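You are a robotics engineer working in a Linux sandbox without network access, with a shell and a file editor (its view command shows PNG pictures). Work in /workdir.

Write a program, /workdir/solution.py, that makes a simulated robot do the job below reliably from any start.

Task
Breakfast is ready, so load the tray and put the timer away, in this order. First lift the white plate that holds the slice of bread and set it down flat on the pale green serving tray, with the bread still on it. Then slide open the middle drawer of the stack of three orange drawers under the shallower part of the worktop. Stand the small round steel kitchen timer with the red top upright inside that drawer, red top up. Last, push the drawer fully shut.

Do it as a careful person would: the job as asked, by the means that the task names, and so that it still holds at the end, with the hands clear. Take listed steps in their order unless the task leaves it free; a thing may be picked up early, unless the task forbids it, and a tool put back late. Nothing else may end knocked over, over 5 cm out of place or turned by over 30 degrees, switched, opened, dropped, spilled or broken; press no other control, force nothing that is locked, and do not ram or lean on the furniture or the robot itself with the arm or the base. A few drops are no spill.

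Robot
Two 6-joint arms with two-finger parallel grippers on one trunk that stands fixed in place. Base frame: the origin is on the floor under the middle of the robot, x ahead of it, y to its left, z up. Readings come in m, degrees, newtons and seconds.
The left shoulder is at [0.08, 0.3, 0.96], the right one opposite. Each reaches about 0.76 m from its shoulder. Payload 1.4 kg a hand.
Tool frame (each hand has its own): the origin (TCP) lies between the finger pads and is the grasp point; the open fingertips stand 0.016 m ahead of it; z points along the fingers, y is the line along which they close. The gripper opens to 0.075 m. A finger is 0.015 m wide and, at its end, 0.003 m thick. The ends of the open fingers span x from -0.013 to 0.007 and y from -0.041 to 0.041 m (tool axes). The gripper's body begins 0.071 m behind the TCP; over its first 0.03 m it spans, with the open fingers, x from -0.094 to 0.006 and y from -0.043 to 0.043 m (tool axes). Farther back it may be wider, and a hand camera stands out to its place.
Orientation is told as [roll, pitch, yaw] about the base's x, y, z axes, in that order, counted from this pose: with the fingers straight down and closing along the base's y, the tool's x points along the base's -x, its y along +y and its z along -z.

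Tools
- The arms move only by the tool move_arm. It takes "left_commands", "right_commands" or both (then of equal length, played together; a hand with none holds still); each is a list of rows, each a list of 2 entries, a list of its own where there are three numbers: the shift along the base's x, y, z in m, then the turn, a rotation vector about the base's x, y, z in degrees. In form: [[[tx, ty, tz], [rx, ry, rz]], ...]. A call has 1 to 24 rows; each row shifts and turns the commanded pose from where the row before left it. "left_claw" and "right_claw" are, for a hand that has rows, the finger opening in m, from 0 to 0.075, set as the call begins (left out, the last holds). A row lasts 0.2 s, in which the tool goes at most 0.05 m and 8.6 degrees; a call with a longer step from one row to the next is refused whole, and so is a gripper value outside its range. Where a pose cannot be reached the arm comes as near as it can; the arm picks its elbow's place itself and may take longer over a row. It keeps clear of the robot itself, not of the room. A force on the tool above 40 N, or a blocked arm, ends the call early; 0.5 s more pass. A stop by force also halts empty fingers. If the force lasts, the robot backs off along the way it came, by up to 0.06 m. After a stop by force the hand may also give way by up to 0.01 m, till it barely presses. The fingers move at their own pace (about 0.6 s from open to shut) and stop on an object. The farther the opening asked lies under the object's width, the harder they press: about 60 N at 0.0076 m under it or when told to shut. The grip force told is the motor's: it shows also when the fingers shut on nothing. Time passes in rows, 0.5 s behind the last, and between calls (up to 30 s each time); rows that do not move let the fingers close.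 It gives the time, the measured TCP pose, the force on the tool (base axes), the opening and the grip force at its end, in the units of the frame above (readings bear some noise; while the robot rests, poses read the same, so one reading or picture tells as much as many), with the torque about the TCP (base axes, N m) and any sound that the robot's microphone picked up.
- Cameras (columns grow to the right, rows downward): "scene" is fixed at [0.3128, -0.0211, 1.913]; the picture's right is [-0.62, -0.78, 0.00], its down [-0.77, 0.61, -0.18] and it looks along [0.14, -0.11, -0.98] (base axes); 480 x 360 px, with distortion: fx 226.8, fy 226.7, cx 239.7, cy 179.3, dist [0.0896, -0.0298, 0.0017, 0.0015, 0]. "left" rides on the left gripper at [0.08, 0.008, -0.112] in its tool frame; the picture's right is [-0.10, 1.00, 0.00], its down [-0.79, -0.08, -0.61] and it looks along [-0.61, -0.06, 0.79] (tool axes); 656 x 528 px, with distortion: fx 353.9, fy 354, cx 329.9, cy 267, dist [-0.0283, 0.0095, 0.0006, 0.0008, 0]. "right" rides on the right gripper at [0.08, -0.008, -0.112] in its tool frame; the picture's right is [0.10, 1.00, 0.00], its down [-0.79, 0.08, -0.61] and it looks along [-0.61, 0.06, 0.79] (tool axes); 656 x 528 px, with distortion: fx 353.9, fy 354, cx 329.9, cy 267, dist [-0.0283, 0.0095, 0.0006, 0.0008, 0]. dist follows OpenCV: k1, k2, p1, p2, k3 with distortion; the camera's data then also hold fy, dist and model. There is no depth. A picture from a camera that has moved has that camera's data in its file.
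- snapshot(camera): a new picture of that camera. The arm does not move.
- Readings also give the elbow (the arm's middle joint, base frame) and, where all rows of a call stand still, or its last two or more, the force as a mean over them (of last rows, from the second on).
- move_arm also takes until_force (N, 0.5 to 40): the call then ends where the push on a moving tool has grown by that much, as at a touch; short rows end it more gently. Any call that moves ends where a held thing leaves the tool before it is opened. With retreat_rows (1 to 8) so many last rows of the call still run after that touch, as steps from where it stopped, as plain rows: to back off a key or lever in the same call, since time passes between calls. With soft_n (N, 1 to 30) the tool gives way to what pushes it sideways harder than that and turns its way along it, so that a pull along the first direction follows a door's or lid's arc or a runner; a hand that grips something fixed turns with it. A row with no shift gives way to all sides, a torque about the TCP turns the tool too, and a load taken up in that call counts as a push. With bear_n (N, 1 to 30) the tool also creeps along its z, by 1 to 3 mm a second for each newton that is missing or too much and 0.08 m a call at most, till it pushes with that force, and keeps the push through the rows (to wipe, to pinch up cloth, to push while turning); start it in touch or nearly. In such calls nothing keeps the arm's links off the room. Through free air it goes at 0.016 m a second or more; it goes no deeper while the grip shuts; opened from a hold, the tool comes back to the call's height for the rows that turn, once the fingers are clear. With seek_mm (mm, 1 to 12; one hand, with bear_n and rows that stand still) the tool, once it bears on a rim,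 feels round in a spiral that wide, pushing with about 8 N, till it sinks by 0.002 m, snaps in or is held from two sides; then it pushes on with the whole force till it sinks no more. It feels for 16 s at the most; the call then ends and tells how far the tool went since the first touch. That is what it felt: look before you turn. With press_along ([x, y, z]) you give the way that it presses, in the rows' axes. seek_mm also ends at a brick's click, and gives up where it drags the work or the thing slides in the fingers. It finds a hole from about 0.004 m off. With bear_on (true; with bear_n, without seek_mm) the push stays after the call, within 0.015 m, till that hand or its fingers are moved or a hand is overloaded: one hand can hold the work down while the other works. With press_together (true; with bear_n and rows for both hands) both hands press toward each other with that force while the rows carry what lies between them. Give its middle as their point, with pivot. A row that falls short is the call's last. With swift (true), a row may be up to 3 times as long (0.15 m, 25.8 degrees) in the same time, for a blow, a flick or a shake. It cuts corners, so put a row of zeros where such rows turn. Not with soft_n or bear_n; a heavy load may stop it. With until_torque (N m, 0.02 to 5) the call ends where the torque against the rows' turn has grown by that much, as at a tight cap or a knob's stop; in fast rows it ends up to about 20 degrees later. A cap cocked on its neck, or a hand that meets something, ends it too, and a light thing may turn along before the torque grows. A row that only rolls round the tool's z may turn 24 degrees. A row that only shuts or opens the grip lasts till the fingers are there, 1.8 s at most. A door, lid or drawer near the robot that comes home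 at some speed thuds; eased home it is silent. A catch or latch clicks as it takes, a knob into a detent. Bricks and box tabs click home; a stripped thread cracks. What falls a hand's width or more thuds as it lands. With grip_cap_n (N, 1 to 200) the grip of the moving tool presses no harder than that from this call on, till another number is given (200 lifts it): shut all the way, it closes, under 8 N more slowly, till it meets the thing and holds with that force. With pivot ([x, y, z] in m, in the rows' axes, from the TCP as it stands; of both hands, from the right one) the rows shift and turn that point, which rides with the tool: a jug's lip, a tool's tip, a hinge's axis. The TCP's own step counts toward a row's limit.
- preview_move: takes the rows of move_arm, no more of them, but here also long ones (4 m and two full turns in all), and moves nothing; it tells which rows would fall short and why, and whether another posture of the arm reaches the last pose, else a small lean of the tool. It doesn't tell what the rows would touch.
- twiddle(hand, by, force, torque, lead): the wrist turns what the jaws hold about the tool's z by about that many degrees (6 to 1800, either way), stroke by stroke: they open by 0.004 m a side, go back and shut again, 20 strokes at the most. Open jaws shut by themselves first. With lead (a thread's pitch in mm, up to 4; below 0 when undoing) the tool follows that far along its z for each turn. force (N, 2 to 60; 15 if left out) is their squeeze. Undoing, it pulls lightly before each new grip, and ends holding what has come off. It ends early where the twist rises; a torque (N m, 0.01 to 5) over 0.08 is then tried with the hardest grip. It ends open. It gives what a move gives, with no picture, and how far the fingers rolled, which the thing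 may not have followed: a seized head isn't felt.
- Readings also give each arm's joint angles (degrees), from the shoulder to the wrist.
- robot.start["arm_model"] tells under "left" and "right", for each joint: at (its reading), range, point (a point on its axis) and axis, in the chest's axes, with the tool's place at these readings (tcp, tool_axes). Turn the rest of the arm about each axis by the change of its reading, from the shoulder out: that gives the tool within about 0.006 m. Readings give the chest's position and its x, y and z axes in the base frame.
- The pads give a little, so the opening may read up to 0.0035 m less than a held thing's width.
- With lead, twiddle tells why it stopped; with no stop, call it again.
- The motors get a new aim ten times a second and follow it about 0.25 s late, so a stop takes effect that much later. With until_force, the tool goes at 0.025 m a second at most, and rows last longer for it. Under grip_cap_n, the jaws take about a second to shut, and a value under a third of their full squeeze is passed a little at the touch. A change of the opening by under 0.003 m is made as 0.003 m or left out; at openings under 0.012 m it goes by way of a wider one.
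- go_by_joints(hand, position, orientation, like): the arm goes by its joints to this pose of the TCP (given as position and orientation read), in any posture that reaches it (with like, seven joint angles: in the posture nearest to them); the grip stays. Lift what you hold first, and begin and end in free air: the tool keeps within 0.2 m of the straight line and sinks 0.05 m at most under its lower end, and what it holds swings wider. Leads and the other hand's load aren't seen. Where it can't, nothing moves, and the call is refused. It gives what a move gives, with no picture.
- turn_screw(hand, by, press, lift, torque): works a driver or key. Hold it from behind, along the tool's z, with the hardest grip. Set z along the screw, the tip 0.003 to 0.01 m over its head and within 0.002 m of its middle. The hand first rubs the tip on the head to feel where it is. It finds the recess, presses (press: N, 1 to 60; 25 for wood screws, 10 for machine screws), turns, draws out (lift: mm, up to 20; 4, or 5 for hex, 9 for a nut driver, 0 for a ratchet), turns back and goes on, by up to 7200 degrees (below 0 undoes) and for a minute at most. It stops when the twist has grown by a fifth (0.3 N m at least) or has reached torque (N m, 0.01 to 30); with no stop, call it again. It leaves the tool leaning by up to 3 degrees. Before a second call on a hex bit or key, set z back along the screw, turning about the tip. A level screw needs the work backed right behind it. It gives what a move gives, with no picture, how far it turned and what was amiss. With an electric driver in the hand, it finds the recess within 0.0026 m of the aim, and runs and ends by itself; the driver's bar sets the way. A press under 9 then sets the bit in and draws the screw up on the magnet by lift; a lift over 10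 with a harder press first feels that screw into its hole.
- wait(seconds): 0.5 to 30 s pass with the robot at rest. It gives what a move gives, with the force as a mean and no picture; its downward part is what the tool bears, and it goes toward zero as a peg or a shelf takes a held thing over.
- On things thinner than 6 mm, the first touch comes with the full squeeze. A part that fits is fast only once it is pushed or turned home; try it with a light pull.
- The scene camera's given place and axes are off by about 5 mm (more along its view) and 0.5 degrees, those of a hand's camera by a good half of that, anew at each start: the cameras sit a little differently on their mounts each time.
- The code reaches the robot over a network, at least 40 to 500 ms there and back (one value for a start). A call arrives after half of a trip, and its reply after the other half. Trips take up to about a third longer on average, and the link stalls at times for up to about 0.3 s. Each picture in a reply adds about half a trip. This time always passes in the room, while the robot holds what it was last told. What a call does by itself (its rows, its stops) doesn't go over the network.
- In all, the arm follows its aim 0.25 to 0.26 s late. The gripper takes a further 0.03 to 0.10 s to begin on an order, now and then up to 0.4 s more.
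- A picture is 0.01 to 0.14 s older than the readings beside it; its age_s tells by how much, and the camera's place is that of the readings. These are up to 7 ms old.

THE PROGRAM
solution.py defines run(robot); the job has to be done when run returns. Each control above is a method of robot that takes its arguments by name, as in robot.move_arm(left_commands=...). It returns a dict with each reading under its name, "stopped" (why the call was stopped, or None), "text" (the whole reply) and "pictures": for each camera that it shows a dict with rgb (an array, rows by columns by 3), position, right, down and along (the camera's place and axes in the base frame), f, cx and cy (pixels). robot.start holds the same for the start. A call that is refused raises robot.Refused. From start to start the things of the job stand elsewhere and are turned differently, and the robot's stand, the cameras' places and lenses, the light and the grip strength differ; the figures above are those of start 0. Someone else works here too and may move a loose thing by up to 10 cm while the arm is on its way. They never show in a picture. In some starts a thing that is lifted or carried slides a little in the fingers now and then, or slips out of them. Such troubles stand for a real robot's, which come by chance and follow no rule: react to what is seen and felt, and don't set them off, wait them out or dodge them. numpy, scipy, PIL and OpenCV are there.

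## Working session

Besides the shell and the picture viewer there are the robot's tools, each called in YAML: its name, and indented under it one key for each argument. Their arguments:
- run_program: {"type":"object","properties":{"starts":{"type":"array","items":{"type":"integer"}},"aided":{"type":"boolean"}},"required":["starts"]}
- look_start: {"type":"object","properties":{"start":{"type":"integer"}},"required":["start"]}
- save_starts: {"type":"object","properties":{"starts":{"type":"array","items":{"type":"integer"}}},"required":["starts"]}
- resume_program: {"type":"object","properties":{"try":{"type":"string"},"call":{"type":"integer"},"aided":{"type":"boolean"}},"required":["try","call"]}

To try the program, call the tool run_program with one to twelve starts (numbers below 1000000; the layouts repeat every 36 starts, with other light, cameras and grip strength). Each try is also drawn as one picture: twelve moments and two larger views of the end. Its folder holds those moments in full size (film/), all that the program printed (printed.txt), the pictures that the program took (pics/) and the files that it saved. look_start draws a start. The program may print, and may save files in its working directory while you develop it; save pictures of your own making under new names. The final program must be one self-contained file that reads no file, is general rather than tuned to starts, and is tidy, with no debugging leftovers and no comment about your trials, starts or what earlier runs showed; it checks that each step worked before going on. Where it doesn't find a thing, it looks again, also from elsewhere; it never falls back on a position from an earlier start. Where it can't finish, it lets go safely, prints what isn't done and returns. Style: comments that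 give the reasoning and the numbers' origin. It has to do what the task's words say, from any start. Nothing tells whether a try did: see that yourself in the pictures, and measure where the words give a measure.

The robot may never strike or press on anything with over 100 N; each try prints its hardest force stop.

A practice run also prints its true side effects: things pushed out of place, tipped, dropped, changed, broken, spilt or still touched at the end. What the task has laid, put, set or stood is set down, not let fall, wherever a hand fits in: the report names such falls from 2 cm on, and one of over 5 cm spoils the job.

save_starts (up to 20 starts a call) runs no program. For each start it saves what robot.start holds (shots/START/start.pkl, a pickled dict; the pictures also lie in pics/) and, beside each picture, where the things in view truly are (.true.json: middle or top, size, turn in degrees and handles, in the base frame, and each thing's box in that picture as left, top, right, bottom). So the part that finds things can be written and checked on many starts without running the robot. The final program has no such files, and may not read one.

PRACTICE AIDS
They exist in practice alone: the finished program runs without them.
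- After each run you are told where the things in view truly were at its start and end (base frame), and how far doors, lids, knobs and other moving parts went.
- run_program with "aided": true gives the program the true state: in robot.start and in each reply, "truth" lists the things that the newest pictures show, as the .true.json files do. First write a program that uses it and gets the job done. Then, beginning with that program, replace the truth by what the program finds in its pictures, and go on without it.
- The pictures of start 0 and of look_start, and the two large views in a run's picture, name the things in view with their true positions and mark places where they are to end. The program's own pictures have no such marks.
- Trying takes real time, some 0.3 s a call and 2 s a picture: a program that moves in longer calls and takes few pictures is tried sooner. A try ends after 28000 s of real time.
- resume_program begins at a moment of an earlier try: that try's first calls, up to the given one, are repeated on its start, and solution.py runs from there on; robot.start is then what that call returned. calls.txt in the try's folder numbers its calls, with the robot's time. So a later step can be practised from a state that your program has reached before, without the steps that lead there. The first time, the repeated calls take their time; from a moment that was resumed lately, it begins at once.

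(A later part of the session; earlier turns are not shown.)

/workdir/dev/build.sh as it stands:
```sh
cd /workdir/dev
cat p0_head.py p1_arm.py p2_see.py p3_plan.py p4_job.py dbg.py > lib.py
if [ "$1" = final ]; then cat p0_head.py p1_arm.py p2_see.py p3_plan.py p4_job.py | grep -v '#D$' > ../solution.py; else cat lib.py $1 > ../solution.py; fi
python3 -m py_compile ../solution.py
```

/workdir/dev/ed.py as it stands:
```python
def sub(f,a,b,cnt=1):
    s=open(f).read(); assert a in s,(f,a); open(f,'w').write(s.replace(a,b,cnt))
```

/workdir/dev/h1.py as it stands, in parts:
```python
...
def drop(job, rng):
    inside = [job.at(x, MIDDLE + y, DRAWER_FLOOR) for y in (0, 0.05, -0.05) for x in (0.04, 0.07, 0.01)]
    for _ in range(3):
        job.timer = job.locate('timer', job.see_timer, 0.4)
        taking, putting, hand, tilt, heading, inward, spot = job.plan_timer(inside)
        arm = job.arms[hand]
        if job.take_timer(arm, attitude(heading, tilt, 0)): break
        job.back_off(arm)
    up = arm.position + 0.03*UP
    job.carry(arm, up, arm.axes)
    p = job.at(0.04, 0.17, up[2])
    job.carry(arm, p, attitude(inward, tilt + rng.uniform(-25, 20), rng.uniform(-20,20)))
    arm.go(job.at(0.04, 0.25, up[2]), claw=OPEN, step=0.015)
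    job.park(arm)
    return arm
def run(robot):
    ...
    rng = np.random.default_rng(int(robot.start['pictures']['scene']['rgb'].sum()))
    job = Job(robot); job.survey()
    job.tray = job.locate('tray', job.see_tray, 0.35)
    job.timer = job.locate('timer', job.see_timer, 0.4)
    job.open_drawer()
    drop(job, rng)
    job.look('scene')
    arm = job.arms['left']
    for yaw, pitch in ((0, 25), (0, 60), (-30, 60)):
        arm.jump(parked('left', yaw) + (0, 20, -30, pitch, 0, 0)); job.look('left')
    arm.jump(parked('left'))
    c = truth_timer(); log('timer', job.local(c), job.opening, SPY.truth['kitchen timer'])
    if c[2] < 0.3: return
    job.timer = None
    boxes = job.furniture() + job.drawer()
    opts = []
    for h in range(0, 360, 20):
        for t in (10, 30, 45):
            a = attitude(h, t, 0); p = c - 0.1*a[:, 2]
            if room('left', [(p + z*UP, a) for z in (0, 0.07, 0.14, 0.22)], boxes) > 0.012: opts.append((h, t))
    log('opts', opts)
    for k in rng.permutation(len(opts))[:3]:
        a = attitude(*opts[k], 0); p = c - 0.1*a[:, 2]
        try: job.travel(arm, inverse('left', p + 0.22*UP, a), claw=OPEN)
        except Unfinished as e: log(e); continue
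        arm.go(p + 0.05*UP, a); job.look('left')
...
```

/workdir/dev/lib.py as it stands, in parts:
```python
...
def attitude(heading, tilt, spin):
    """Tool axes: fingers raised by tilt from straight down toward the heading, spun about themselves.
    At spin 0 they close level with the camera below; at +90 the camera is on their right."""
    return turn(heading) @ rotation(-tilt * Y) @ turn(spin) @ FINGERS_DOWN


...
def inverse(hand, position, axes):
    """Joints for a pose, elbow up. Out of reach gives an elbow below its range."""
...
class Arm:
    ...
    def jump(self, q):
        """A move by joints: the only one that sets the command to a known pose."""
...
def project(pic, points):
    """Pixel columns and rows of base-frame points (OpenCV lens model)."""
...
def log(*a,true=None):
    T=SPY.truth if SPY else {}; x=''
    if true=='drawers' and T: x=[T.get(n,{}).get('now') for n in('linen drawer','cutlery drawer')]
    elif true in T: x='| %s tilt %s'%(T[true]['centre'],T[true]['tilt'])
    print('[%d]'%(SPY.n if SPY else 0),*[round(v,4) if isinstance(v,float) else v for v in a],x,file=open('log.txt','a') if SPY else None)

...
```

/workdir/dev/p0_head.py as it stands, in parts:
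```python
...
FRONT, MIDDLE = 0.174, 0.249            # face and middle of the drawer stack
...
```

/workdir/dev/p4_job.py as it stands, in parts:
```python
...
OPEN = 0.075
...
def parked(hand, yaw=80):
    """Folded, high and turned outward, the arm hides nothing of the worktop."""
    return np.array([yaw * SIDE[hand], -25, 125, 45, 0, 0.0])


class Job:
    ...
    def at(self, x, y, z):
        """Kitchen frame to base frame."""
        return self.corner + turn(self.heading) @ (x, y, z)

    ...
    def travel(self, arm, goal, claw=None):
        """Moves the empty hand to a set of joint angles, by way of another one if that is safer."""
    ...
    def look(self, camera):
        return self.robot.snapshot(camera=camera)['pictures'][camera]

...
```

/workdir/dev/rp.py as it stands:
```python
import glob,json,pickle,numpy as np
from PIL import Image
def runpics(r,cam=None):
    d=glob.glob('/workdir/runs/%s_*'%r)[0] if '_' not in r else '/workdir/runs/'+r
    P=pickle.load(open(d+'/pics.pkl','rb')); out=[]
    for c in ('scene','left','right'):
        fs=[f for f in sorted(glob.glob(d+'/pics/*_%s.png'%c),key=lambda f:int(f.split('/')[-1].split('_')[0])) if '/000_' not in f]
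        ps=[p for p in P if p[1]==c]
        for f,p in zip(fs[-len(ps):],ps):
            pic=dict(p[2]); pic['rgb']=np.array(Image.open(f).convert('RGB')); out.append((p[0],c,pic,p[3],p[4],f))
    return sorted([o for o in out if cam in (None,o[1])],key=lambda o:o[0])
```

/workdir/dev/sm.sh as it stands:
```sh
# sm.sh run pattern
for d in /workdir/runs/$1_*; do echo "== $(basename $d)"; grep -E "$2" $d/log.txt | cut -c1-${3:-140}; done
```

run_program:
  starts: [4004,4008,4010,4011,4016,4017,4018,4021]
  aided: true

```text
start 4004: the program crashed; ended at 148 s after 100 calls; force stops 0; side effects: timer tipped; timer was dropped, not set down; kitchen timer was let fall 35 cm into its place; picture: runs/045_start4004/film.png
truly, at the start (base frame, m): side plate middle [0.65, -0.26, 0.924], turned -90.0 degrees; serving tray top [0.662, -0.571, 0.917], turned 1.0 degrees; linen drawer middle [0.813, 0.142, 0.535], slid to 0.0 (shut 0.0, open 0.4); kitchen timer middle [0.495, -0.16, 0.931], turned -90.0 degrees; dial middle [0.495, -0.16, 0.962], turned to 0.0 degrees (shut 0.0, open 355.0); slice of bread middle [0.649, -0.26, 0.927]; disposal switch middle [0.63, 0.433, 0.77], turned to -7.0 degrees (shut -7.0, open 7.0); utensil drawer middle [0.657, -0.383, 0.767], slid to 0.0 (shut 0.0, open 0.4); serving tray middle [0.662, -0.571, 0.923], turned 0.0 degrees
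truly, at the end (base frame, m): side plate middle [0.65, -0.26, 0.924], turned -90.0 degrees; serving tray top [0.662, -0.571, 0.917], turned 1.0 degrees; linen drawer middle [0.47, 0.142, 0.535], slid to 0.3429 (shut 0.0, open 0.4); kitchen timer middle [0.521, 0.049, 0.497], turned 49.0 degrees; inside of the linen drawer top [0.517, 0.142, 0.449], turned -90.0 degrees; disposal switch middle [0.63, 0.433, 0.77], turned to -7.0 degrees (shut -7.0, open 7.0)
truly, parts that move: linen drawer slides from 0 (shut) to 400 (open) mm: 0 at the start, 0 to 344.6 on the way, 342.9 at the end; dial turns from 0 (shut) to 355 (open) degrees: 0 at the start, 0 to 0 on the way, 0 at the end; disposal switch turns from -7 (shut) to 7 (open) degrees: -7 at the start, -7 to -7 on the way, -7 at the end; utensil drawer slides from 0 (shut) to 400 (open) mm: 0 at the start, 0 to 0 on the way, 0 at the end; cutlery drawer slides from 0 (shut) to 400 (open) mm: 0 at the start, 0 to 0 on the way, -0 at the end; pan drawer slides from 0 (shut) to 400 (open) mm: 0 at the start, 0 to 0 on the way, 0 at the end
Traceback (most recent call last):
  File "solution.py", line 1216, in run
    arm.jump(parked('left', yaw) + (0, 20, -30, pitch, 0, 0)); job.look('left')
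    ~~~~~~~~^^^^^^^^^^^^^^^^^^^^^^^^^^^^^^^^^^^^^^^^^^^^^^^^^
  File "solution.py", line 159, in jump
    self.read(self.robot.go_by_joints(hand=self.hand, position=position.tolist(), orientation=angles.tolist(),
              ~~~~~~~~~~~~~~~~~~~~~~~^^^^^^^^^^^^^^^^^^^^^^^^^^^^^^^^^^^^^^^^^^^^^^^^^^^^^^^^^^^^^^^^^^^^^^^^^
  File "solution.py", line 1160, in g
    x=f(**a); s.n+=1; s.take(x)
Refused: it found no way there; nothing moved

start 4008: the program crashed; ended at 177 s after 106 calls; force stops 0; side effects: timer tipped; timer was dropped, not set down; kitchen timer was let fall 45 cm into its place; picture: runs/045_start4008/film.png
truly, at the start (base frame, m): side plate middle [0.65, -0.21, 0.924], turned -90.0 degrees; serving tray top [0.63, -0.555, 0.917], turned -5.0 degrees; linen drawer middle [0.813, 0.192, 0.535], slid to 0.0 (shut 0.0, open 0.4); kitchen timer middle [0.495, -0.11, 0.931], turned -90.0 degrees; dial middle [0.495, -0.11, 0.962], turned to 0.0 degrees (shut 0.0, open 355.0); slice of bread middle [0.649, -0.21, 0.927]; utensil drawer middle [0.657, -0.333, 0.767], slid to 0.0 (shut 0.0, open 0.4); serving tray middle [0.63, -0.555, 0.923], turned -6.0 degrees
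truly, at the end (base frame, m): side plate middle [0.65, -0.21, 0.924], turned -90.0 degrees; serving tray top [0.63, -0.555, 0.917], turned -5.0 degrees; linen drawer middle [0.456, 0.192, 0.535], slid to 0.3571 (shut 0.0, open 0.4); kitchen timer middle [0.457, 0.052, 0.494], turned 24.0 degrees; inside of the linen drawer top [0.503, 0.192, 0.449], turned -90.0 degrees; disposal switch middle [0.63, 0.483, 0.77], turned to -7.0 degrees (shut -7.0, open 7.0)
truly, parts that move: linen drawer slides from 0 (shut) to 400 (open) mm: 0 at the start, 0 to 357.2 on the way, 357.1 at the end; dial turns from 0 (shut) to 355 (open) degrees: 0 at the start, 0 to 0 on the way, 0 at the end; utensil drawer slides from 0 (shut) to 400 (open) mm: 0 at the start, 0 to 0 on the way, 0 at the end; disposal switch turns from -7 (shut) to 7 (open) degrees: -7 at the start, -7 to -7 on the way, -7 at the end; cutlery drawer slides from 0 (shut) to 400 (open) mm: 0 at the start, 0 to 0 on the way, -0 at the end; pan drawer slides from 0 (shut) to 400 (open) mm: 0 at the start, 0 to 0 on the way, 0 at the end
Traceback (most recent call last):
  File "solution.py", line 1216, in run
    arm.jump(parked('left', yaw) + (0, 20, -30, pitch, 0, 0)); job.look('left')
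    ~~~~~~~~^^^^^^^^^^^^^^^^^^^^^^^^^^^^^^^^^^^^^^^^^^^^^^^^^
  File "solution.py", line 159, in jump
    self.read(self.robot.go_by_joints(hand=self.hand, position=position.tolist(), orientation=angles.tolist(),
              ~~~~~~~~~~~~~~~~~~~~~~~^^^^^^^^^^^^^^^^^^^^^^^^^^^^^^^^^^^^^^^^^^^^^^^^^^^^^^^^^^^^^^^^^^^^^^^^^
  File "solution.py", line 1160, in g
    x=f(**a); s.n+=1; s.take(x)
Refused: it found no way there; nothing moved

start 4010: the program crashed; ended at 162 s after 93 calls; force stops 0; side effects: timer was dropped, not set down; kitchen timer was let fall 49 cm into its place; picture: runs/045_start4010/film.png
truly, at the start (base frame, m): side plate middle [0.65, -0.21, 0.924], turned -90.0 degrees; serving tray top [0.656, -0.503, 0.917], turned -177.0 degrees; linen drawer middle [0.813, 0.192, 0.535], slid to 0.0 (shut 0.0, open 0.4); kitchen timer middle [0.495, -0.11, 0.931], turned -90.0 degrees; dial middle [0.495, -0.11, 0.962], turned to 0.0 degrees (shut 0.0, open 355.0); disposal switch middle [0.63, 0.483, 0.77], turned to -7.0 degrees (shut -7.0, open 7.0); slice of bread middle [0.649, -0.21, 0.927]; utensil drawer middle [0.657, -0.333, 0.767], slid to 0.0 (shut 0.0, open 0.4); serving tray middle [0.656, -0.503, 0.923], turned -178.0 degrees; cutlery drawer middle [0.816, 0.192, 0.767], slid to 0.0 (shut 0.0, open 0.4)
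truly, at the end (base frame, m): side plate middle [0.65, -0.21, 0.924], turned -90.0 degrees; serving tray top [0.656, -0.503, 0.917], turned -177.0 degrees; linen drawer middle [0.447, 0.192, 0.535], slid to 0.3661 (shut 0.0, open 0.4); kitchen timer middle [0.495, 0.043, 0.466], turned -54.0 degrees; inside of the linen drawer top [0.494, 0.192, 0.449], turned -90.0 degrees; disposal switch middle [0.63, 0.483, 0.77], turned to -7.0 degrees (shut -7.0, open 7.0)
truly, parts that move: linen drawer slides from 0 (shut) to 400 (open) mm: 0 at the start, 0 to 366.6 on the way, 366.1 at the end; dial turns from 0 (shut) to 355 (open) degrees: 0 at the start, 0 to 0 on the way, 0 at the end; disposal switch turns from -7 (shut) to 7 (open) degrees: -7 at the start, -7 to -7 on the way, -7 at the end; utensil drawer slides from 0 (shut) to 400 (open) mm: 0 at the start, 0 to 0 on the way, 0 at the end; cutlery drawer slides from 0 (shut) to 400 (open) mm: 0 at the start, 0 to 0 on the way, -0 at the end; pan drawer slides from 0 (shut) to 400 (open) mm: 0 at the start, 0 to 0 on the way, 0 at the end
Traceback (most recent call last):
  File "solution.py", line 1216, in run
    arm.jump(parked('left', yaw) + (0, 20, -30, pitch, 0, 0)); job.look('left')
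    ~~~~~~~~^^^^^^^^^^^^^^^^^^^^^^^^^^^^^^^^^^^^^^^^^^^^^^^^^
  File "solution.py", line 159, in jump
    self.read(self.robot.go_by_joints(hand=self.hand, position=position.tolist(), orientation=angles.tolist(),
              ~~~~~~~~~~~~~~~~~~~~~~~^^^^^^^^^^^^^^^^^^^^^^^^^^^^^^^^^^^^^^^^^^^^^^^^^^^^^^^^^^^^^^^^^^^^^^^^^
  File "solution.py", line 1160, in g
    x=f(**a); s.n+=1; s.take(x)
Refused: it found no way there; nothing moved

start 4011: the program crashed; ended at 154 s after 93 calls; force stops 0; side effects: timer was dropped, not set down; kitchen timer was let fall 50 cm into its place; picture: runs/045_start4011/film.png
truly, at the start (base frame, m): side plate middle [0.75, -0.06, 0.924], turned -90.0 degrees; serving tray top [0.719, -0.346, 0.917], turned 179.0 degrees; linen drawer middle [0.913, 0.342, 0.535], slid to 0.0 (shut 0.0, open 0.4); kitchen timer middle [0.595, 0.04, 0.931], turned -90.0 degrees; serving tray middle [0.719, -0.346, 0.923], turned 178.0 degrees; dial middle [0.595, 0.04, 0.962], turned to 0.0 degrees (shut 0.0, open 355.0); utensil drawer middle [0.757, -0.183, 0.767], slid to 0.0 (shut 0.0, open 0.4); slice of bread middle [0.749, -0.06, 0.927]
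truly, at the end (base frame, m): side plate middle [0.75, -0.06, 0.924], turned -90.0 degrees; serving tray top [0.719, -0.346, 0.917], turned 179.0 degrees; linen drawer middle [0.535, 0.342, 0.535], slid to 0.378 (shut 0.0, open 0.4); kitchen timer middle [0.564, 0.188, 0.466], turned -14.0 degrees; inside of the linen drawer top [0.582, 0.342, 0.449], turned -90.0 degrees
truly, parts that move: linen drawer slides from 0 (shut) to 400 (open) mm: 0 at the start, 0 to 380.5 on the way, 378 at the end; dial turns from 0 (shut) to 355 (open) degrees: 0 at the start, 0 to 0 on the way, 0 at the end; utensil drawer slides from 0 (shut) to 400 (open) mm: 0 at the start, 0 to 0 on the way, 0 at the end; disposal switch turns from -7 (shut) to 7 (open) degrees: -7 at the start, -7 to -7 on the way, -7 at the end; cutlery drawer slides from 0 (shut) to 400 (open) mm: 0 at the start, 0 to 0 on the way, -0 at the end; pan drawer slides from 0 (shut) to 400 (open) mm: 0 at the start, 0 to 0 on the way, 0 at the end
Traceback (most recent call last):
  File "solution.py", line 1216, in run
    arm.jump(parked('left', yaw) + (0, 20, -30, pitch, 0, 0)); job.look('left')
    ~~~~~~~~^^^^^^^^^^^^^^^^^^^^^^^^^^^^^^^^^^^^^^^^^^^^^^^^^
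  File "solution.py", line 159, in jump
    self.read(self.robot.go_by_joints(hand=self.hand, position=position.tolist(), orientation=angles.tolist(),
              ~~~~~~~~~~~~~~~~~~~~~~~^^^^^^^^^^^^^^^^^^^^^^^^^^^^^^^^^^^^^^^^^^^^^^^^^^^^^^^^^^^^^^^^^^^^^^^^^
  File "solution.py", line 1160, in g
    x=f(**a); s.n+=1; s.take(x)
Refused: it found no way there; nothing moved

start 4016: the program crashed; ended at 160 s after 97 calls; force stops 0; side effects: timer tipped; timer was dropped, not set down; timer doesn't lie flat; kitchen timer was let fall 48 cm into its place; picture: runs/045_start4016/film.png
truly, at the start (base frame, m): side plate middle [0.6, -0.26, 0.924], turned -90.0 degrees; serving tray top [0.634, -0.606, 0.917], turned 5.0 degrees; linen drawer middle [0.763, 0.142, 0.535], slid to 0.0 (shut 0.0, open 0.4); kitchen timer middle [0.445, -0.16, 0.931], turned -90.0 degrees; dial middle [0.445, -0.16, 0.962], turned to 0.0 degrees (shut 0.0, open 355.0); slice of bread middle [0.599, -0.26, 0.927]; utensil drawer middle [0.607, -0.383, 0.767], slid to 0.0 (shut 0.0, open 0.4); cutlery drawer middle [0.766, 0.142, 0.767], slid to 0.0 (shut 0.0, open 0.4); serving tray middle [0.634, -0.606, 0.923], turned 4.0 degrees
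truly, at the end (base frame, m): side plate middle [0.6, -0.26, 0.924], turned -90.0 degrees; serving tray top [0.634, -0.606, 0.917], turned 5.0 degrees; linen drawer middle [0.467, 0.142, 0.535], slid to 0.2959 (shut 0.0, open 0.4); kitchen timer middle [0.437, -0.011, 0.48], turned 98.0 degrees; inside of the linen drawer top [0.514, 0.142, 0.449], turned -90.0 degrees; disposal switch middle [0.58, 0.433, 0.77], turned to -7.0 degrees (shut -7.0, open 7.0)
truly, parts that move: linen drawer slides from 0 (shut) to 400 (open) mm: 0 at the start, 0 to 301.6 on the way, 295.9 at the end; dial turns from 0 (shut) to 355 (open) degrees: 0 at the start, 0 to 0 on the way, 0 at the end; utensil drawer slides from 0 (shut) to 400 (open) mm: 0 at the start, 0 to 0 on the way, 0 at the end; cutlery drawer slides from 0 (shut) to 400 (open) mm: 0 at the start, 0 to 0 on the way, -0 at the end; disposal switch turns from -7 (shut) to 7 (open) degrees: -7 at the start, -7 to -7 on the way, -7 at the end; pan drawer slides from 0 (shut) to 400 (open) mm: 0 at the start, 0 to 0 on the way, 0 at the end
Traceback (most recent call last):
  File "solution.py", line 1216, in run
    arm.jump(parked('left', yaw) + (0, 20, -30, pitch, 0, 0)); job.look('left')
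    ~~~~~~~~^^^^^^^^^^^^^^^^^^^^^^^^^^^^^^^^^^^^^^^^^^^^^^^^^
  File "solution.py", line 159, in jump
    self.read(self.robot.go_by_joints(hand=self.hand, position=position.tolist(), orientation=angles.tolist(),
              ~~~~~~~~~~~~~~~~~~~~~~~^^^^^^^^^^^^^^^^^^^^^^^^^^^^^^^^^^^^^^^^^^^^^^^^^^^^^^^^^^^^^^^^^^^^^^^^^
  File "solution.py", line 1160, in g
    x=f(**a); s.n+=1; s.take(x)
Refused: it found no way there; nothing moved

start 4017: the program crashed; ended at 186 s after 98 calls; force stops 0; side effects: timer was dropped, not set down; kitchen timer was let fall 46 cm into its place; picture: runs/045_start4017/film.png
truly, at the start (base frame, m): side plate middle [0.65, -0.26, 0.924], turned -90.0 degrees; serving tray top [0.675, -0.554, 0.917], turned -174.0 degrees; linen drawer middle [0.813, 0.142, 0.535], slid to 0.0 (shut 0.0, open 0.4); kitchen timer middle [0.495, -0.16, 0.931], turned -90.0 degrees; dial middle [0.495, -0.16, 0.962], turned to 0.0 degrees (shut 0.0, open 355.0); slice of bread middle [0.649, -0.26, 0.927]; disposal switch middle [0.63, 0.433, 0.77], turned to -7.0 degrees (shut -7.0, open 7.0); utensil drawer middle [0.657, -0.383, 0.767], slid to 0.0 (shut 0.0, open 0.4); serving tray middle [0.675, -0.554, 0.923], turned -174.0 degrees
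truly, at the end (base frame, m): side plate middle [0.65, -0.26, 0.924], turned -90.0 degrees; serving tray top [0.675, -0.554, 0.917], turned -174.0 degrees; linen drawer middle [0.448, 0.142, 0.535], slid to 0.3647 (shut 0.0, open 0.4); kitchen timer middle [0.433, 0.071, 0.47], turned 2.0 degrees; inside of the linen drawer top [0.495, 0.142, 0.449], turned -90.0 degrees; disposal switch middle [0.63, 0.433, 0.77], turned to -7.0 degrees (shut -7.0, open 7.0)
truly, parts that move: linen drawer slides from 0 (shut) to 400 (open) mm: 0 at the start, 0 to 365.4 on the way, 364.7 at the end; dial turns from 0 (shut) to 355 (open) degrees: 0 at the start, 0 to 0.5 on the way, 0.5 at the end; disposal switch turns from -7 (shut) to 7 (open) degrees: -7 at the start, -7 to -7 on the way, -7 at the end; utensil drawer slides from 0 (shut) to 400 (open) mm: 0 at the start, 0 to 0 on the way, 0 at the end; cutlery drawer slides from 0 (shut) to 400 (open) mm: 0 at the start, 0 to 0 on the way, -0 at the end; pan drawer slides from 0 (shut) to 400 (open) mm: 0 at the start, 0 to 0 on the way, 0 at the end
Traceback (most recent call last):
  File "solution.py", line 1216, in run
    arm.jump(parked('left', yaw) + (0, 20, -30, pitch, 0, 0)); job.look('left')
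    ~~~~~~~~^^^^^^^^^^^^^^^^^^^^^^^^^^^^^^^^^^^^^^^^^^^^^^^^^
  File "solution.py", line 159, in jump
    self.read(self.robot.go_by_joints(hand=self.hand, position=position.tolist(), orientation=angles.tolist(),
              ~~~~~~~~~~~~~~~~~~~~~~~^^^^^^^^^^^^^^^^^^^^^^^^^^^^^^^^^^^^^^^^^^^^^^^^^^^^^^^^^^^^^^^^^^^^^^^^^
  File "solution.py", line 1160, in g
    x=f(**a); s.n+=1; s.take(x)
Refused: it found no way there; nothing moved

start 4018: the program crashed; ended at 147 s after 107 calls; force stops 0; side effects: timer was dropped, not set down; kitchen timer was let fall 49 cm into its place; picture: runs/045_start4018/film.png
truly, at the start (base frame, m): side plate middle [0.65, -0.26, 0.924], turned -90.0 degrees; serving tray top [0.692, -0.573, 0.917], turned -179.0 degrees; linen drawer middle [0.813, 0.142, 0.535], slid to 0.0 (shut 0.0, open 0.4); kitchen timer middle [0.495, -0.16, 0.931], turned -90.0 degrees; dial middle [0.495, -0.16, 0.962], turned to 0.0 degrees (shut 0.0, open 355.0); slice of bread middle [0.649, -0.26, 0.927]; utensil drawer middle [0.657, -0.383, 0.767], slid to 0.0 (shut 0.0, open 0.4); disposal switch middle [0.63, 0.433, 0.77], turned to -7.0 degrees (shut -7.0, open 7.0); serving tray middle [0.692, -0.573, 0.923], turned 180.0 degrees
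truly, at the end (base frame, m): side plate middle [0.65, -0.26, 0.924], turned -90.0 degrees; serving tray top [0.692, -0.573, 0.917], turned -179.0 degrees; linen drawer middle [0.455, 0.142, 0.535], slid to 0.3571 (shut 0.0, open 0.4); inside of the linen drawer top [0.503, 0.142, 0.449], turned -90.0 degrees; disposal switch middle [0.63, 0.433, 0.77], turned to -7.0 degrees (shut -7.0, open 7.0)
truly, parts that move: linen drawer slides from 0 (shut) to 400 (open) mm: 0 at the start, 0 to 357.6 on the way, 357.1 at the end; dial turns from 0 (shut) to 355 (open) degrees: 0 at the start, 0 to 0 on the way, 0 at the end; utensil drawer slides from 0 (shut) to 400 (open) mm: 0 at the start, 0 to 0 on the way, 0 at the end; disposal switch turns from -7 (shut) to 7 (open) degrees: -7 at the start, -7 to -7 on the way, -7 at the end; cutlery drawer slides from 0 (shut) to 400 (open) mm: 0 at the start, 0 to 10.8 on the way, -0 at the end
Traceback (most recent call last):
  File "solution.py", line 1216, in run
    arm.jump(parked('left', yaw) + (0, 20, -30, pitch, 0, 0)); job.look('left')
    ~~~~~~~~^^^^^^^^^^^^^^^^^^^^^^^^^^^^^^^^^^^^^^^^^^^^^^^^^
  File "solution.py", line 159, in jump
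    self.read(self.robot.go_by_joints(hand=self.hand, position=position.tolist(), orientation=angles.tolist(),
              ~~~~~~~~~~~~~~~~~~~~~~~^^^^^^^^^^^^^^^^^^^^^^^^^^^^^^^^^^^^^^^^^^^^^^^^^^^^^^^^^^^^^^^^^^^^^^^^^
  File "solution.py", line 1160, in g
    x=f(**a); s.n+=1; s.take(x)
Refused: it found no way there; nothing moved

start 4021: the program crashed; ended at 144 s after 89 calls; force stops 0; side effects: timer was dropped, not set down; kitchen timer was let fall 49 cm into its place; picture: runs/045_start4021/film.png
truly, at the start (base frame, m): side plate middle [0.65, -0.26, 0.924], turned -90.0 degrees; serving tray top [0.687, -0.54, 0.917], turned -2.0 degrees; linen drawer middle [0.813, 0.142, 0.535], slid to 0.0 (shut 0.0, open 0.4); kitchen timer middle [0.495, -0.16, 0.931], turned -90.0 degrees; dial middle [0.495, -0.16, 0.962], turned to 0.0 degrees (shut 0.0, open 355.0); slice of bread middle [0.649, -0.26, 0.927]; disposal switch middle [0.63, 0.433, 0.77], turned to -7.0 degrees (shut -7.0, open 7.0); utensil drawer middle [0.657, -0.383, 0.767], slid to 0.0 (shut 0.0, open 0.4); serving tray middle [0.687, -0.54, 0.923], turned -3.0 degrees
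truly, at the end (base frame, m): side plate middle [0.65, -0.26, 0.924], turned -90.0 degrees; serving tray top [0.687, -0.54, 0.917], turned -2.0 degrees; linen drawer middle [0.471, 0.142, 0.535], slid to 0.3415 (shut 0.0, open 0.4); kitchen timer middle [0.454, 0.123, 0.47], turned -93.0 degrees; inside of the linen drawer top [0.519, 0.142, 0.449], turned -90.0 degrees; disposal switch middle [0.63, 0.433, 0.77], turned to -7.0 degrees (shut -7.0, open 7.0)
truly, parts that move: linen drawer slides from 0 (shut) to 400 (open) mm: 0 at the start, 0 to 343.9 on the way, 341.5 at the end; dial turns from 0 (shut) to 355 (open) degrees: 0 at the start, 0 to 0 on the way, 0 at the end; disposal switch turns from -7 (shut) to 7 (open) degrees: -7 at the start, -7 to -7 on the way, -7 at the end; utensil drawer slides from 0 (shut) to 400 (open) mm: 0 at the start, 0 to 0 on the way, 0 at the end; cutlery drawer slides from 0 (shut) to 400 (open) mm: 0 at the start, 0 to 0 on the way, -0 at the end; pan drawer slides from 0 (shut) to 400 (open) mm: 0 at the start, 0 to 0 on the way, 0 at the end
Traceback (most recent call last):
  File "solution.py", line 1216, in run
    arm.jump(parked('left', yaw) + (0, 20, -30, pitch, 0, 0)); job.look('left')
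    ~~~~~~~~^^^^^^^^^^^^^^^^^^^^^^^^^^^^^^^^^^^^^^^^^^^^^^^^^
  File "solution.py", line 159, in jump
    self.read(self.robot.go_by_joints(hand=self.hand, position=position.tolist(), orientation=angles.tolist(),
              ~~~~~~~~~~~~~~~~~~~~~~~^^^^^^^^^^^^^^^^^^^^^^^^^^^^^^^^^^^^^^^^^^^^^^^^^^^^^^^^^^^^^^^^^^^^^^^^^
  File "solution.py", line 1160, in g
    x=f(**a); s.n+=1; s.take(x)
Refused: it found no way there; nothing moved
```

```bash
cd /workdir/dev; bash sm.sh 045 'STOP|TXT' 100; cat > t9.py <<'E'
from rp import *
from lib import *
import glob
ims=[]
for d in sorted(glob.glob('/workdir/runs/045_*')):
    P=runpics(d.split('/')[-1]); row=[]
    for n,c,pic,rd,T,f in P[-2:]:
        t=T['kitchen timer']; u,v=project(pic,np.array(t['centre'])); r=16 if c=='scene' else 40
        a=Image.fromarray(pic['rgb']).crop((int(u)-r,int(v)-r,int(u)+r,int(v)+r)).resize((180,180),Image.LANCZOS); row.append(a)
    print(d[-4:],t['centre'],t['tilt']); ims.append(row)
W=Image.new('RGB',(180*len(ims),360))
for i,row in enumerate(ims):
    for j,a in enumerate(row): W.paste(a,(180*i,180*j))
W.save('/workdir/pics/t.png')
E
python3 t9.py
```

```text
== 045_start4004
[93] STOP stopped in row 8 (left hand): the held thing left the tool; the commanded pose is now the 
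[93] TXT heard: thud, thud 
== 045_start4008
[100] TXT heard: thud 
== 045_start4010
[87] TXT heard: thud 
== 045_start4011
[87] TXT heard: thud 
== 045_start4016
[90] TXT heard: thud 
== 045_start4017
[91] TXT heard: thud 
== 045_start4018
[101] TXT heard: thud 
== 045_start4021
[83] TXT heard: thud 
4004 [0.521, 0.049, 0.497] 179
4008 [0.457, 0.052, 0.494] 180
4010 [0.495, 0.043, 0.466] 0
4011 [0.564, 0.188, 0.466] 0
4016 [0.437, -0.011, 0.48] 90
4017 [0.433, 0.071, 0.47] 0
4018 [0.442, 0.093, 0.47] 0
4021 [0.454, 0.123, 0.47] 0
```

View /workdir/pics/t.png

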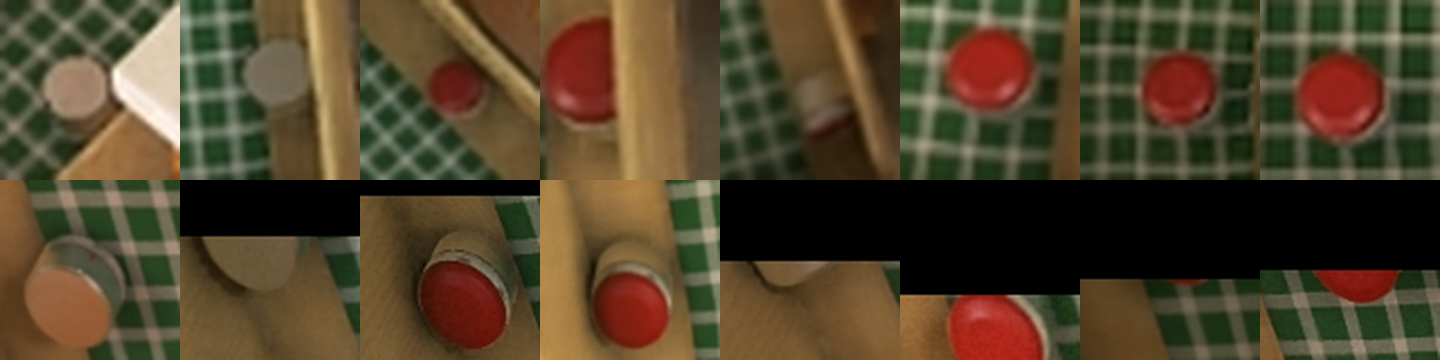

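```bash
cd /workdir/dev; python3 - <<'E'
from ed import sub
sub('h1.py',"""    for yaw, pitch in ((0, 25), (0, 60), (-30, 60)):
        arm.jump(parked('left', yaw) + (0, 20, -30, pitch, 0, 0)); job.look('left')
    arm.jump(parked('left'))
""","""    job.timer = None
    for x, t in ((-0.05, -15), (-0.04, 10)):
        try: job.travel(arm, inverse('left', job.at(x, MIDDLE, 0.76), attitude(job.heading, t, 0)), claw=OPEN); job.look('left')
        except Unfinished as e: log(e)
""")
sub('h1.py',"tilt + rng.uniform(-25, 20), rng.uniform(-20,20)))","tilt + rng.uniform(-45, 25), rng.uniform(-30,30)))")
sub('h1.py',"job.at(0.04, 0.17, up[2])","job.at(0.04, 0.22, up[2])")
sub('h1.py',"job.at(0.04, 0.25, up[2])","job.at(0.04, 0.3, up[2])")
E
bash build.sh h1.py
```

```text
(no output)
```

run_program:
  starts: [4022]
  aided: true

```text
start 4022: the program ran to its end; ended at 234 s after 152 calls; force stops 0; side effects: timer tipped; timer was dropped, not set down; timer doesn't lie flat; kitchen timer was let fall 46 cm into its place; picture: runs/046_start4022/film.png
truly, at the start (base frame, m): side plate middle [0.65, -0.26, 0.924], turned -90.0 degrees; serving tray top [0.685, -0.561, 0.917], turned 2.0 degrees; linen drawer middle [0.813, 0.142, 0.535], slid to 0.0 (shut 0.0, open 0.4); kitchen timer middle [0.495, -0.16, 0.931], turned -90.0 degrees; dial middle [0.495, -0.16, 0.962], turned to 0.0 degrees (shut 0.0, open 355.0); slice of bread middle [0.649, -0.26, 0.927]; utensil drawer middle [0.657, -0.383, 0.767], slid to 0.0 (shut 0.0, open 0.4); disposal switch middle [0.63, 0.433, 0.77], turned to -7.0 degrees (shut -7.0, open 7.0); serving tray middle [0.685, -0.561, 0.923], turned 1.0 degrees
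truly, at the end (base frame, m): side plate middle [0.65, -0.26, 0.924], turned -90.0 degrees; serving tray top [0.685, -0.561, 0.917], turned 2.0 degrees; linen drawer middle [0.456, 0.142, 0.535], slid to 0.3564 (shut 0.0, open 0.4); kitchen timer middle [0.493, 0.223, 0.483], turned 3.0 degrees; inside of the linen drawer top [0.504, 0.142, 0.449], turned -90.0 degrees
truly, parts that move: linen drawer slides from 0 (shut) to 400 (open) mm: 0 at the start, 0 to 371.4 on the way, 356.4 at the end; dial turns from 0 (shut) to 355 (open) degrees: 0 at the start, 0 to 0.3 on the way, 0.3 at the end; utensil drawer slides from 0 (shut) to 400 (open) mm: 0 at the start, 0 to 0 on the way, 0 at the end; disposal switch turns from -7 (shut) to 7 (open) degrees: -7 at the start, -7 to -7 on the way, -7 at the end; cutlery drawer slides from 0 (shut) to 400 (open) mm: 0 at the start, 0 to 0 on the way, -0 at the end
```

```bash
cd /workdir/dev; sed -n '/thud/,$p' ../runs/046_start4022/log.txt | cut -c1-260; python3 - <<'E'
from rp import *
P=runpics('046','left')[-8:]
W=Image.new('RGB',(4*400,2*322))
for i,p in enumerate(P): W.paste(Image.fromarray(p[2]['rgb']).rotate(180).resize((400,322),Image.LANCZOS),(400*(i%4),322*(i//4)))
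W.save('/workdir/pics/t.png')
E
```

```text
[124] TXT heard: thud 
[124] travel left [ 80. -25. 125.  45.   0.   0.] direct 
[127] travel left [-19.  60.  71.  64.  -5. -18.] direct 
[129] travel left [-22.  40. 103.  28.   4. -21.] direct 
[131] timer [0.038  0.3223 0.483 ] 0.3601 {'name': 'kitchen timer', 'centre': [0.493, 0.223, 0.483], 'size': [0.062, 0.062, 0.034], 'yaw': 3.0, 'tilt': 86, 'foot_top_z': [0.438, 0.528]} 
[131] opts [(0, 10), (20, 10), (40, 10), (40, 30), (60, 10), (60, 30), (60, 45), (80, 10), (80, 30), (100, 10), (320, 10), (340, 10)] 
[131] travel left [-10.  43.  85.  45.   8. -50.] direct 
[137] travel left [ -10.   47.   79.   58.    9. -111.] direct 
[143] travel left [-10.  43.  87.  42.  -5.  30.] direct 
[150] travel left [ 80. -25. 125.  45.   0.   0.] direct 
```

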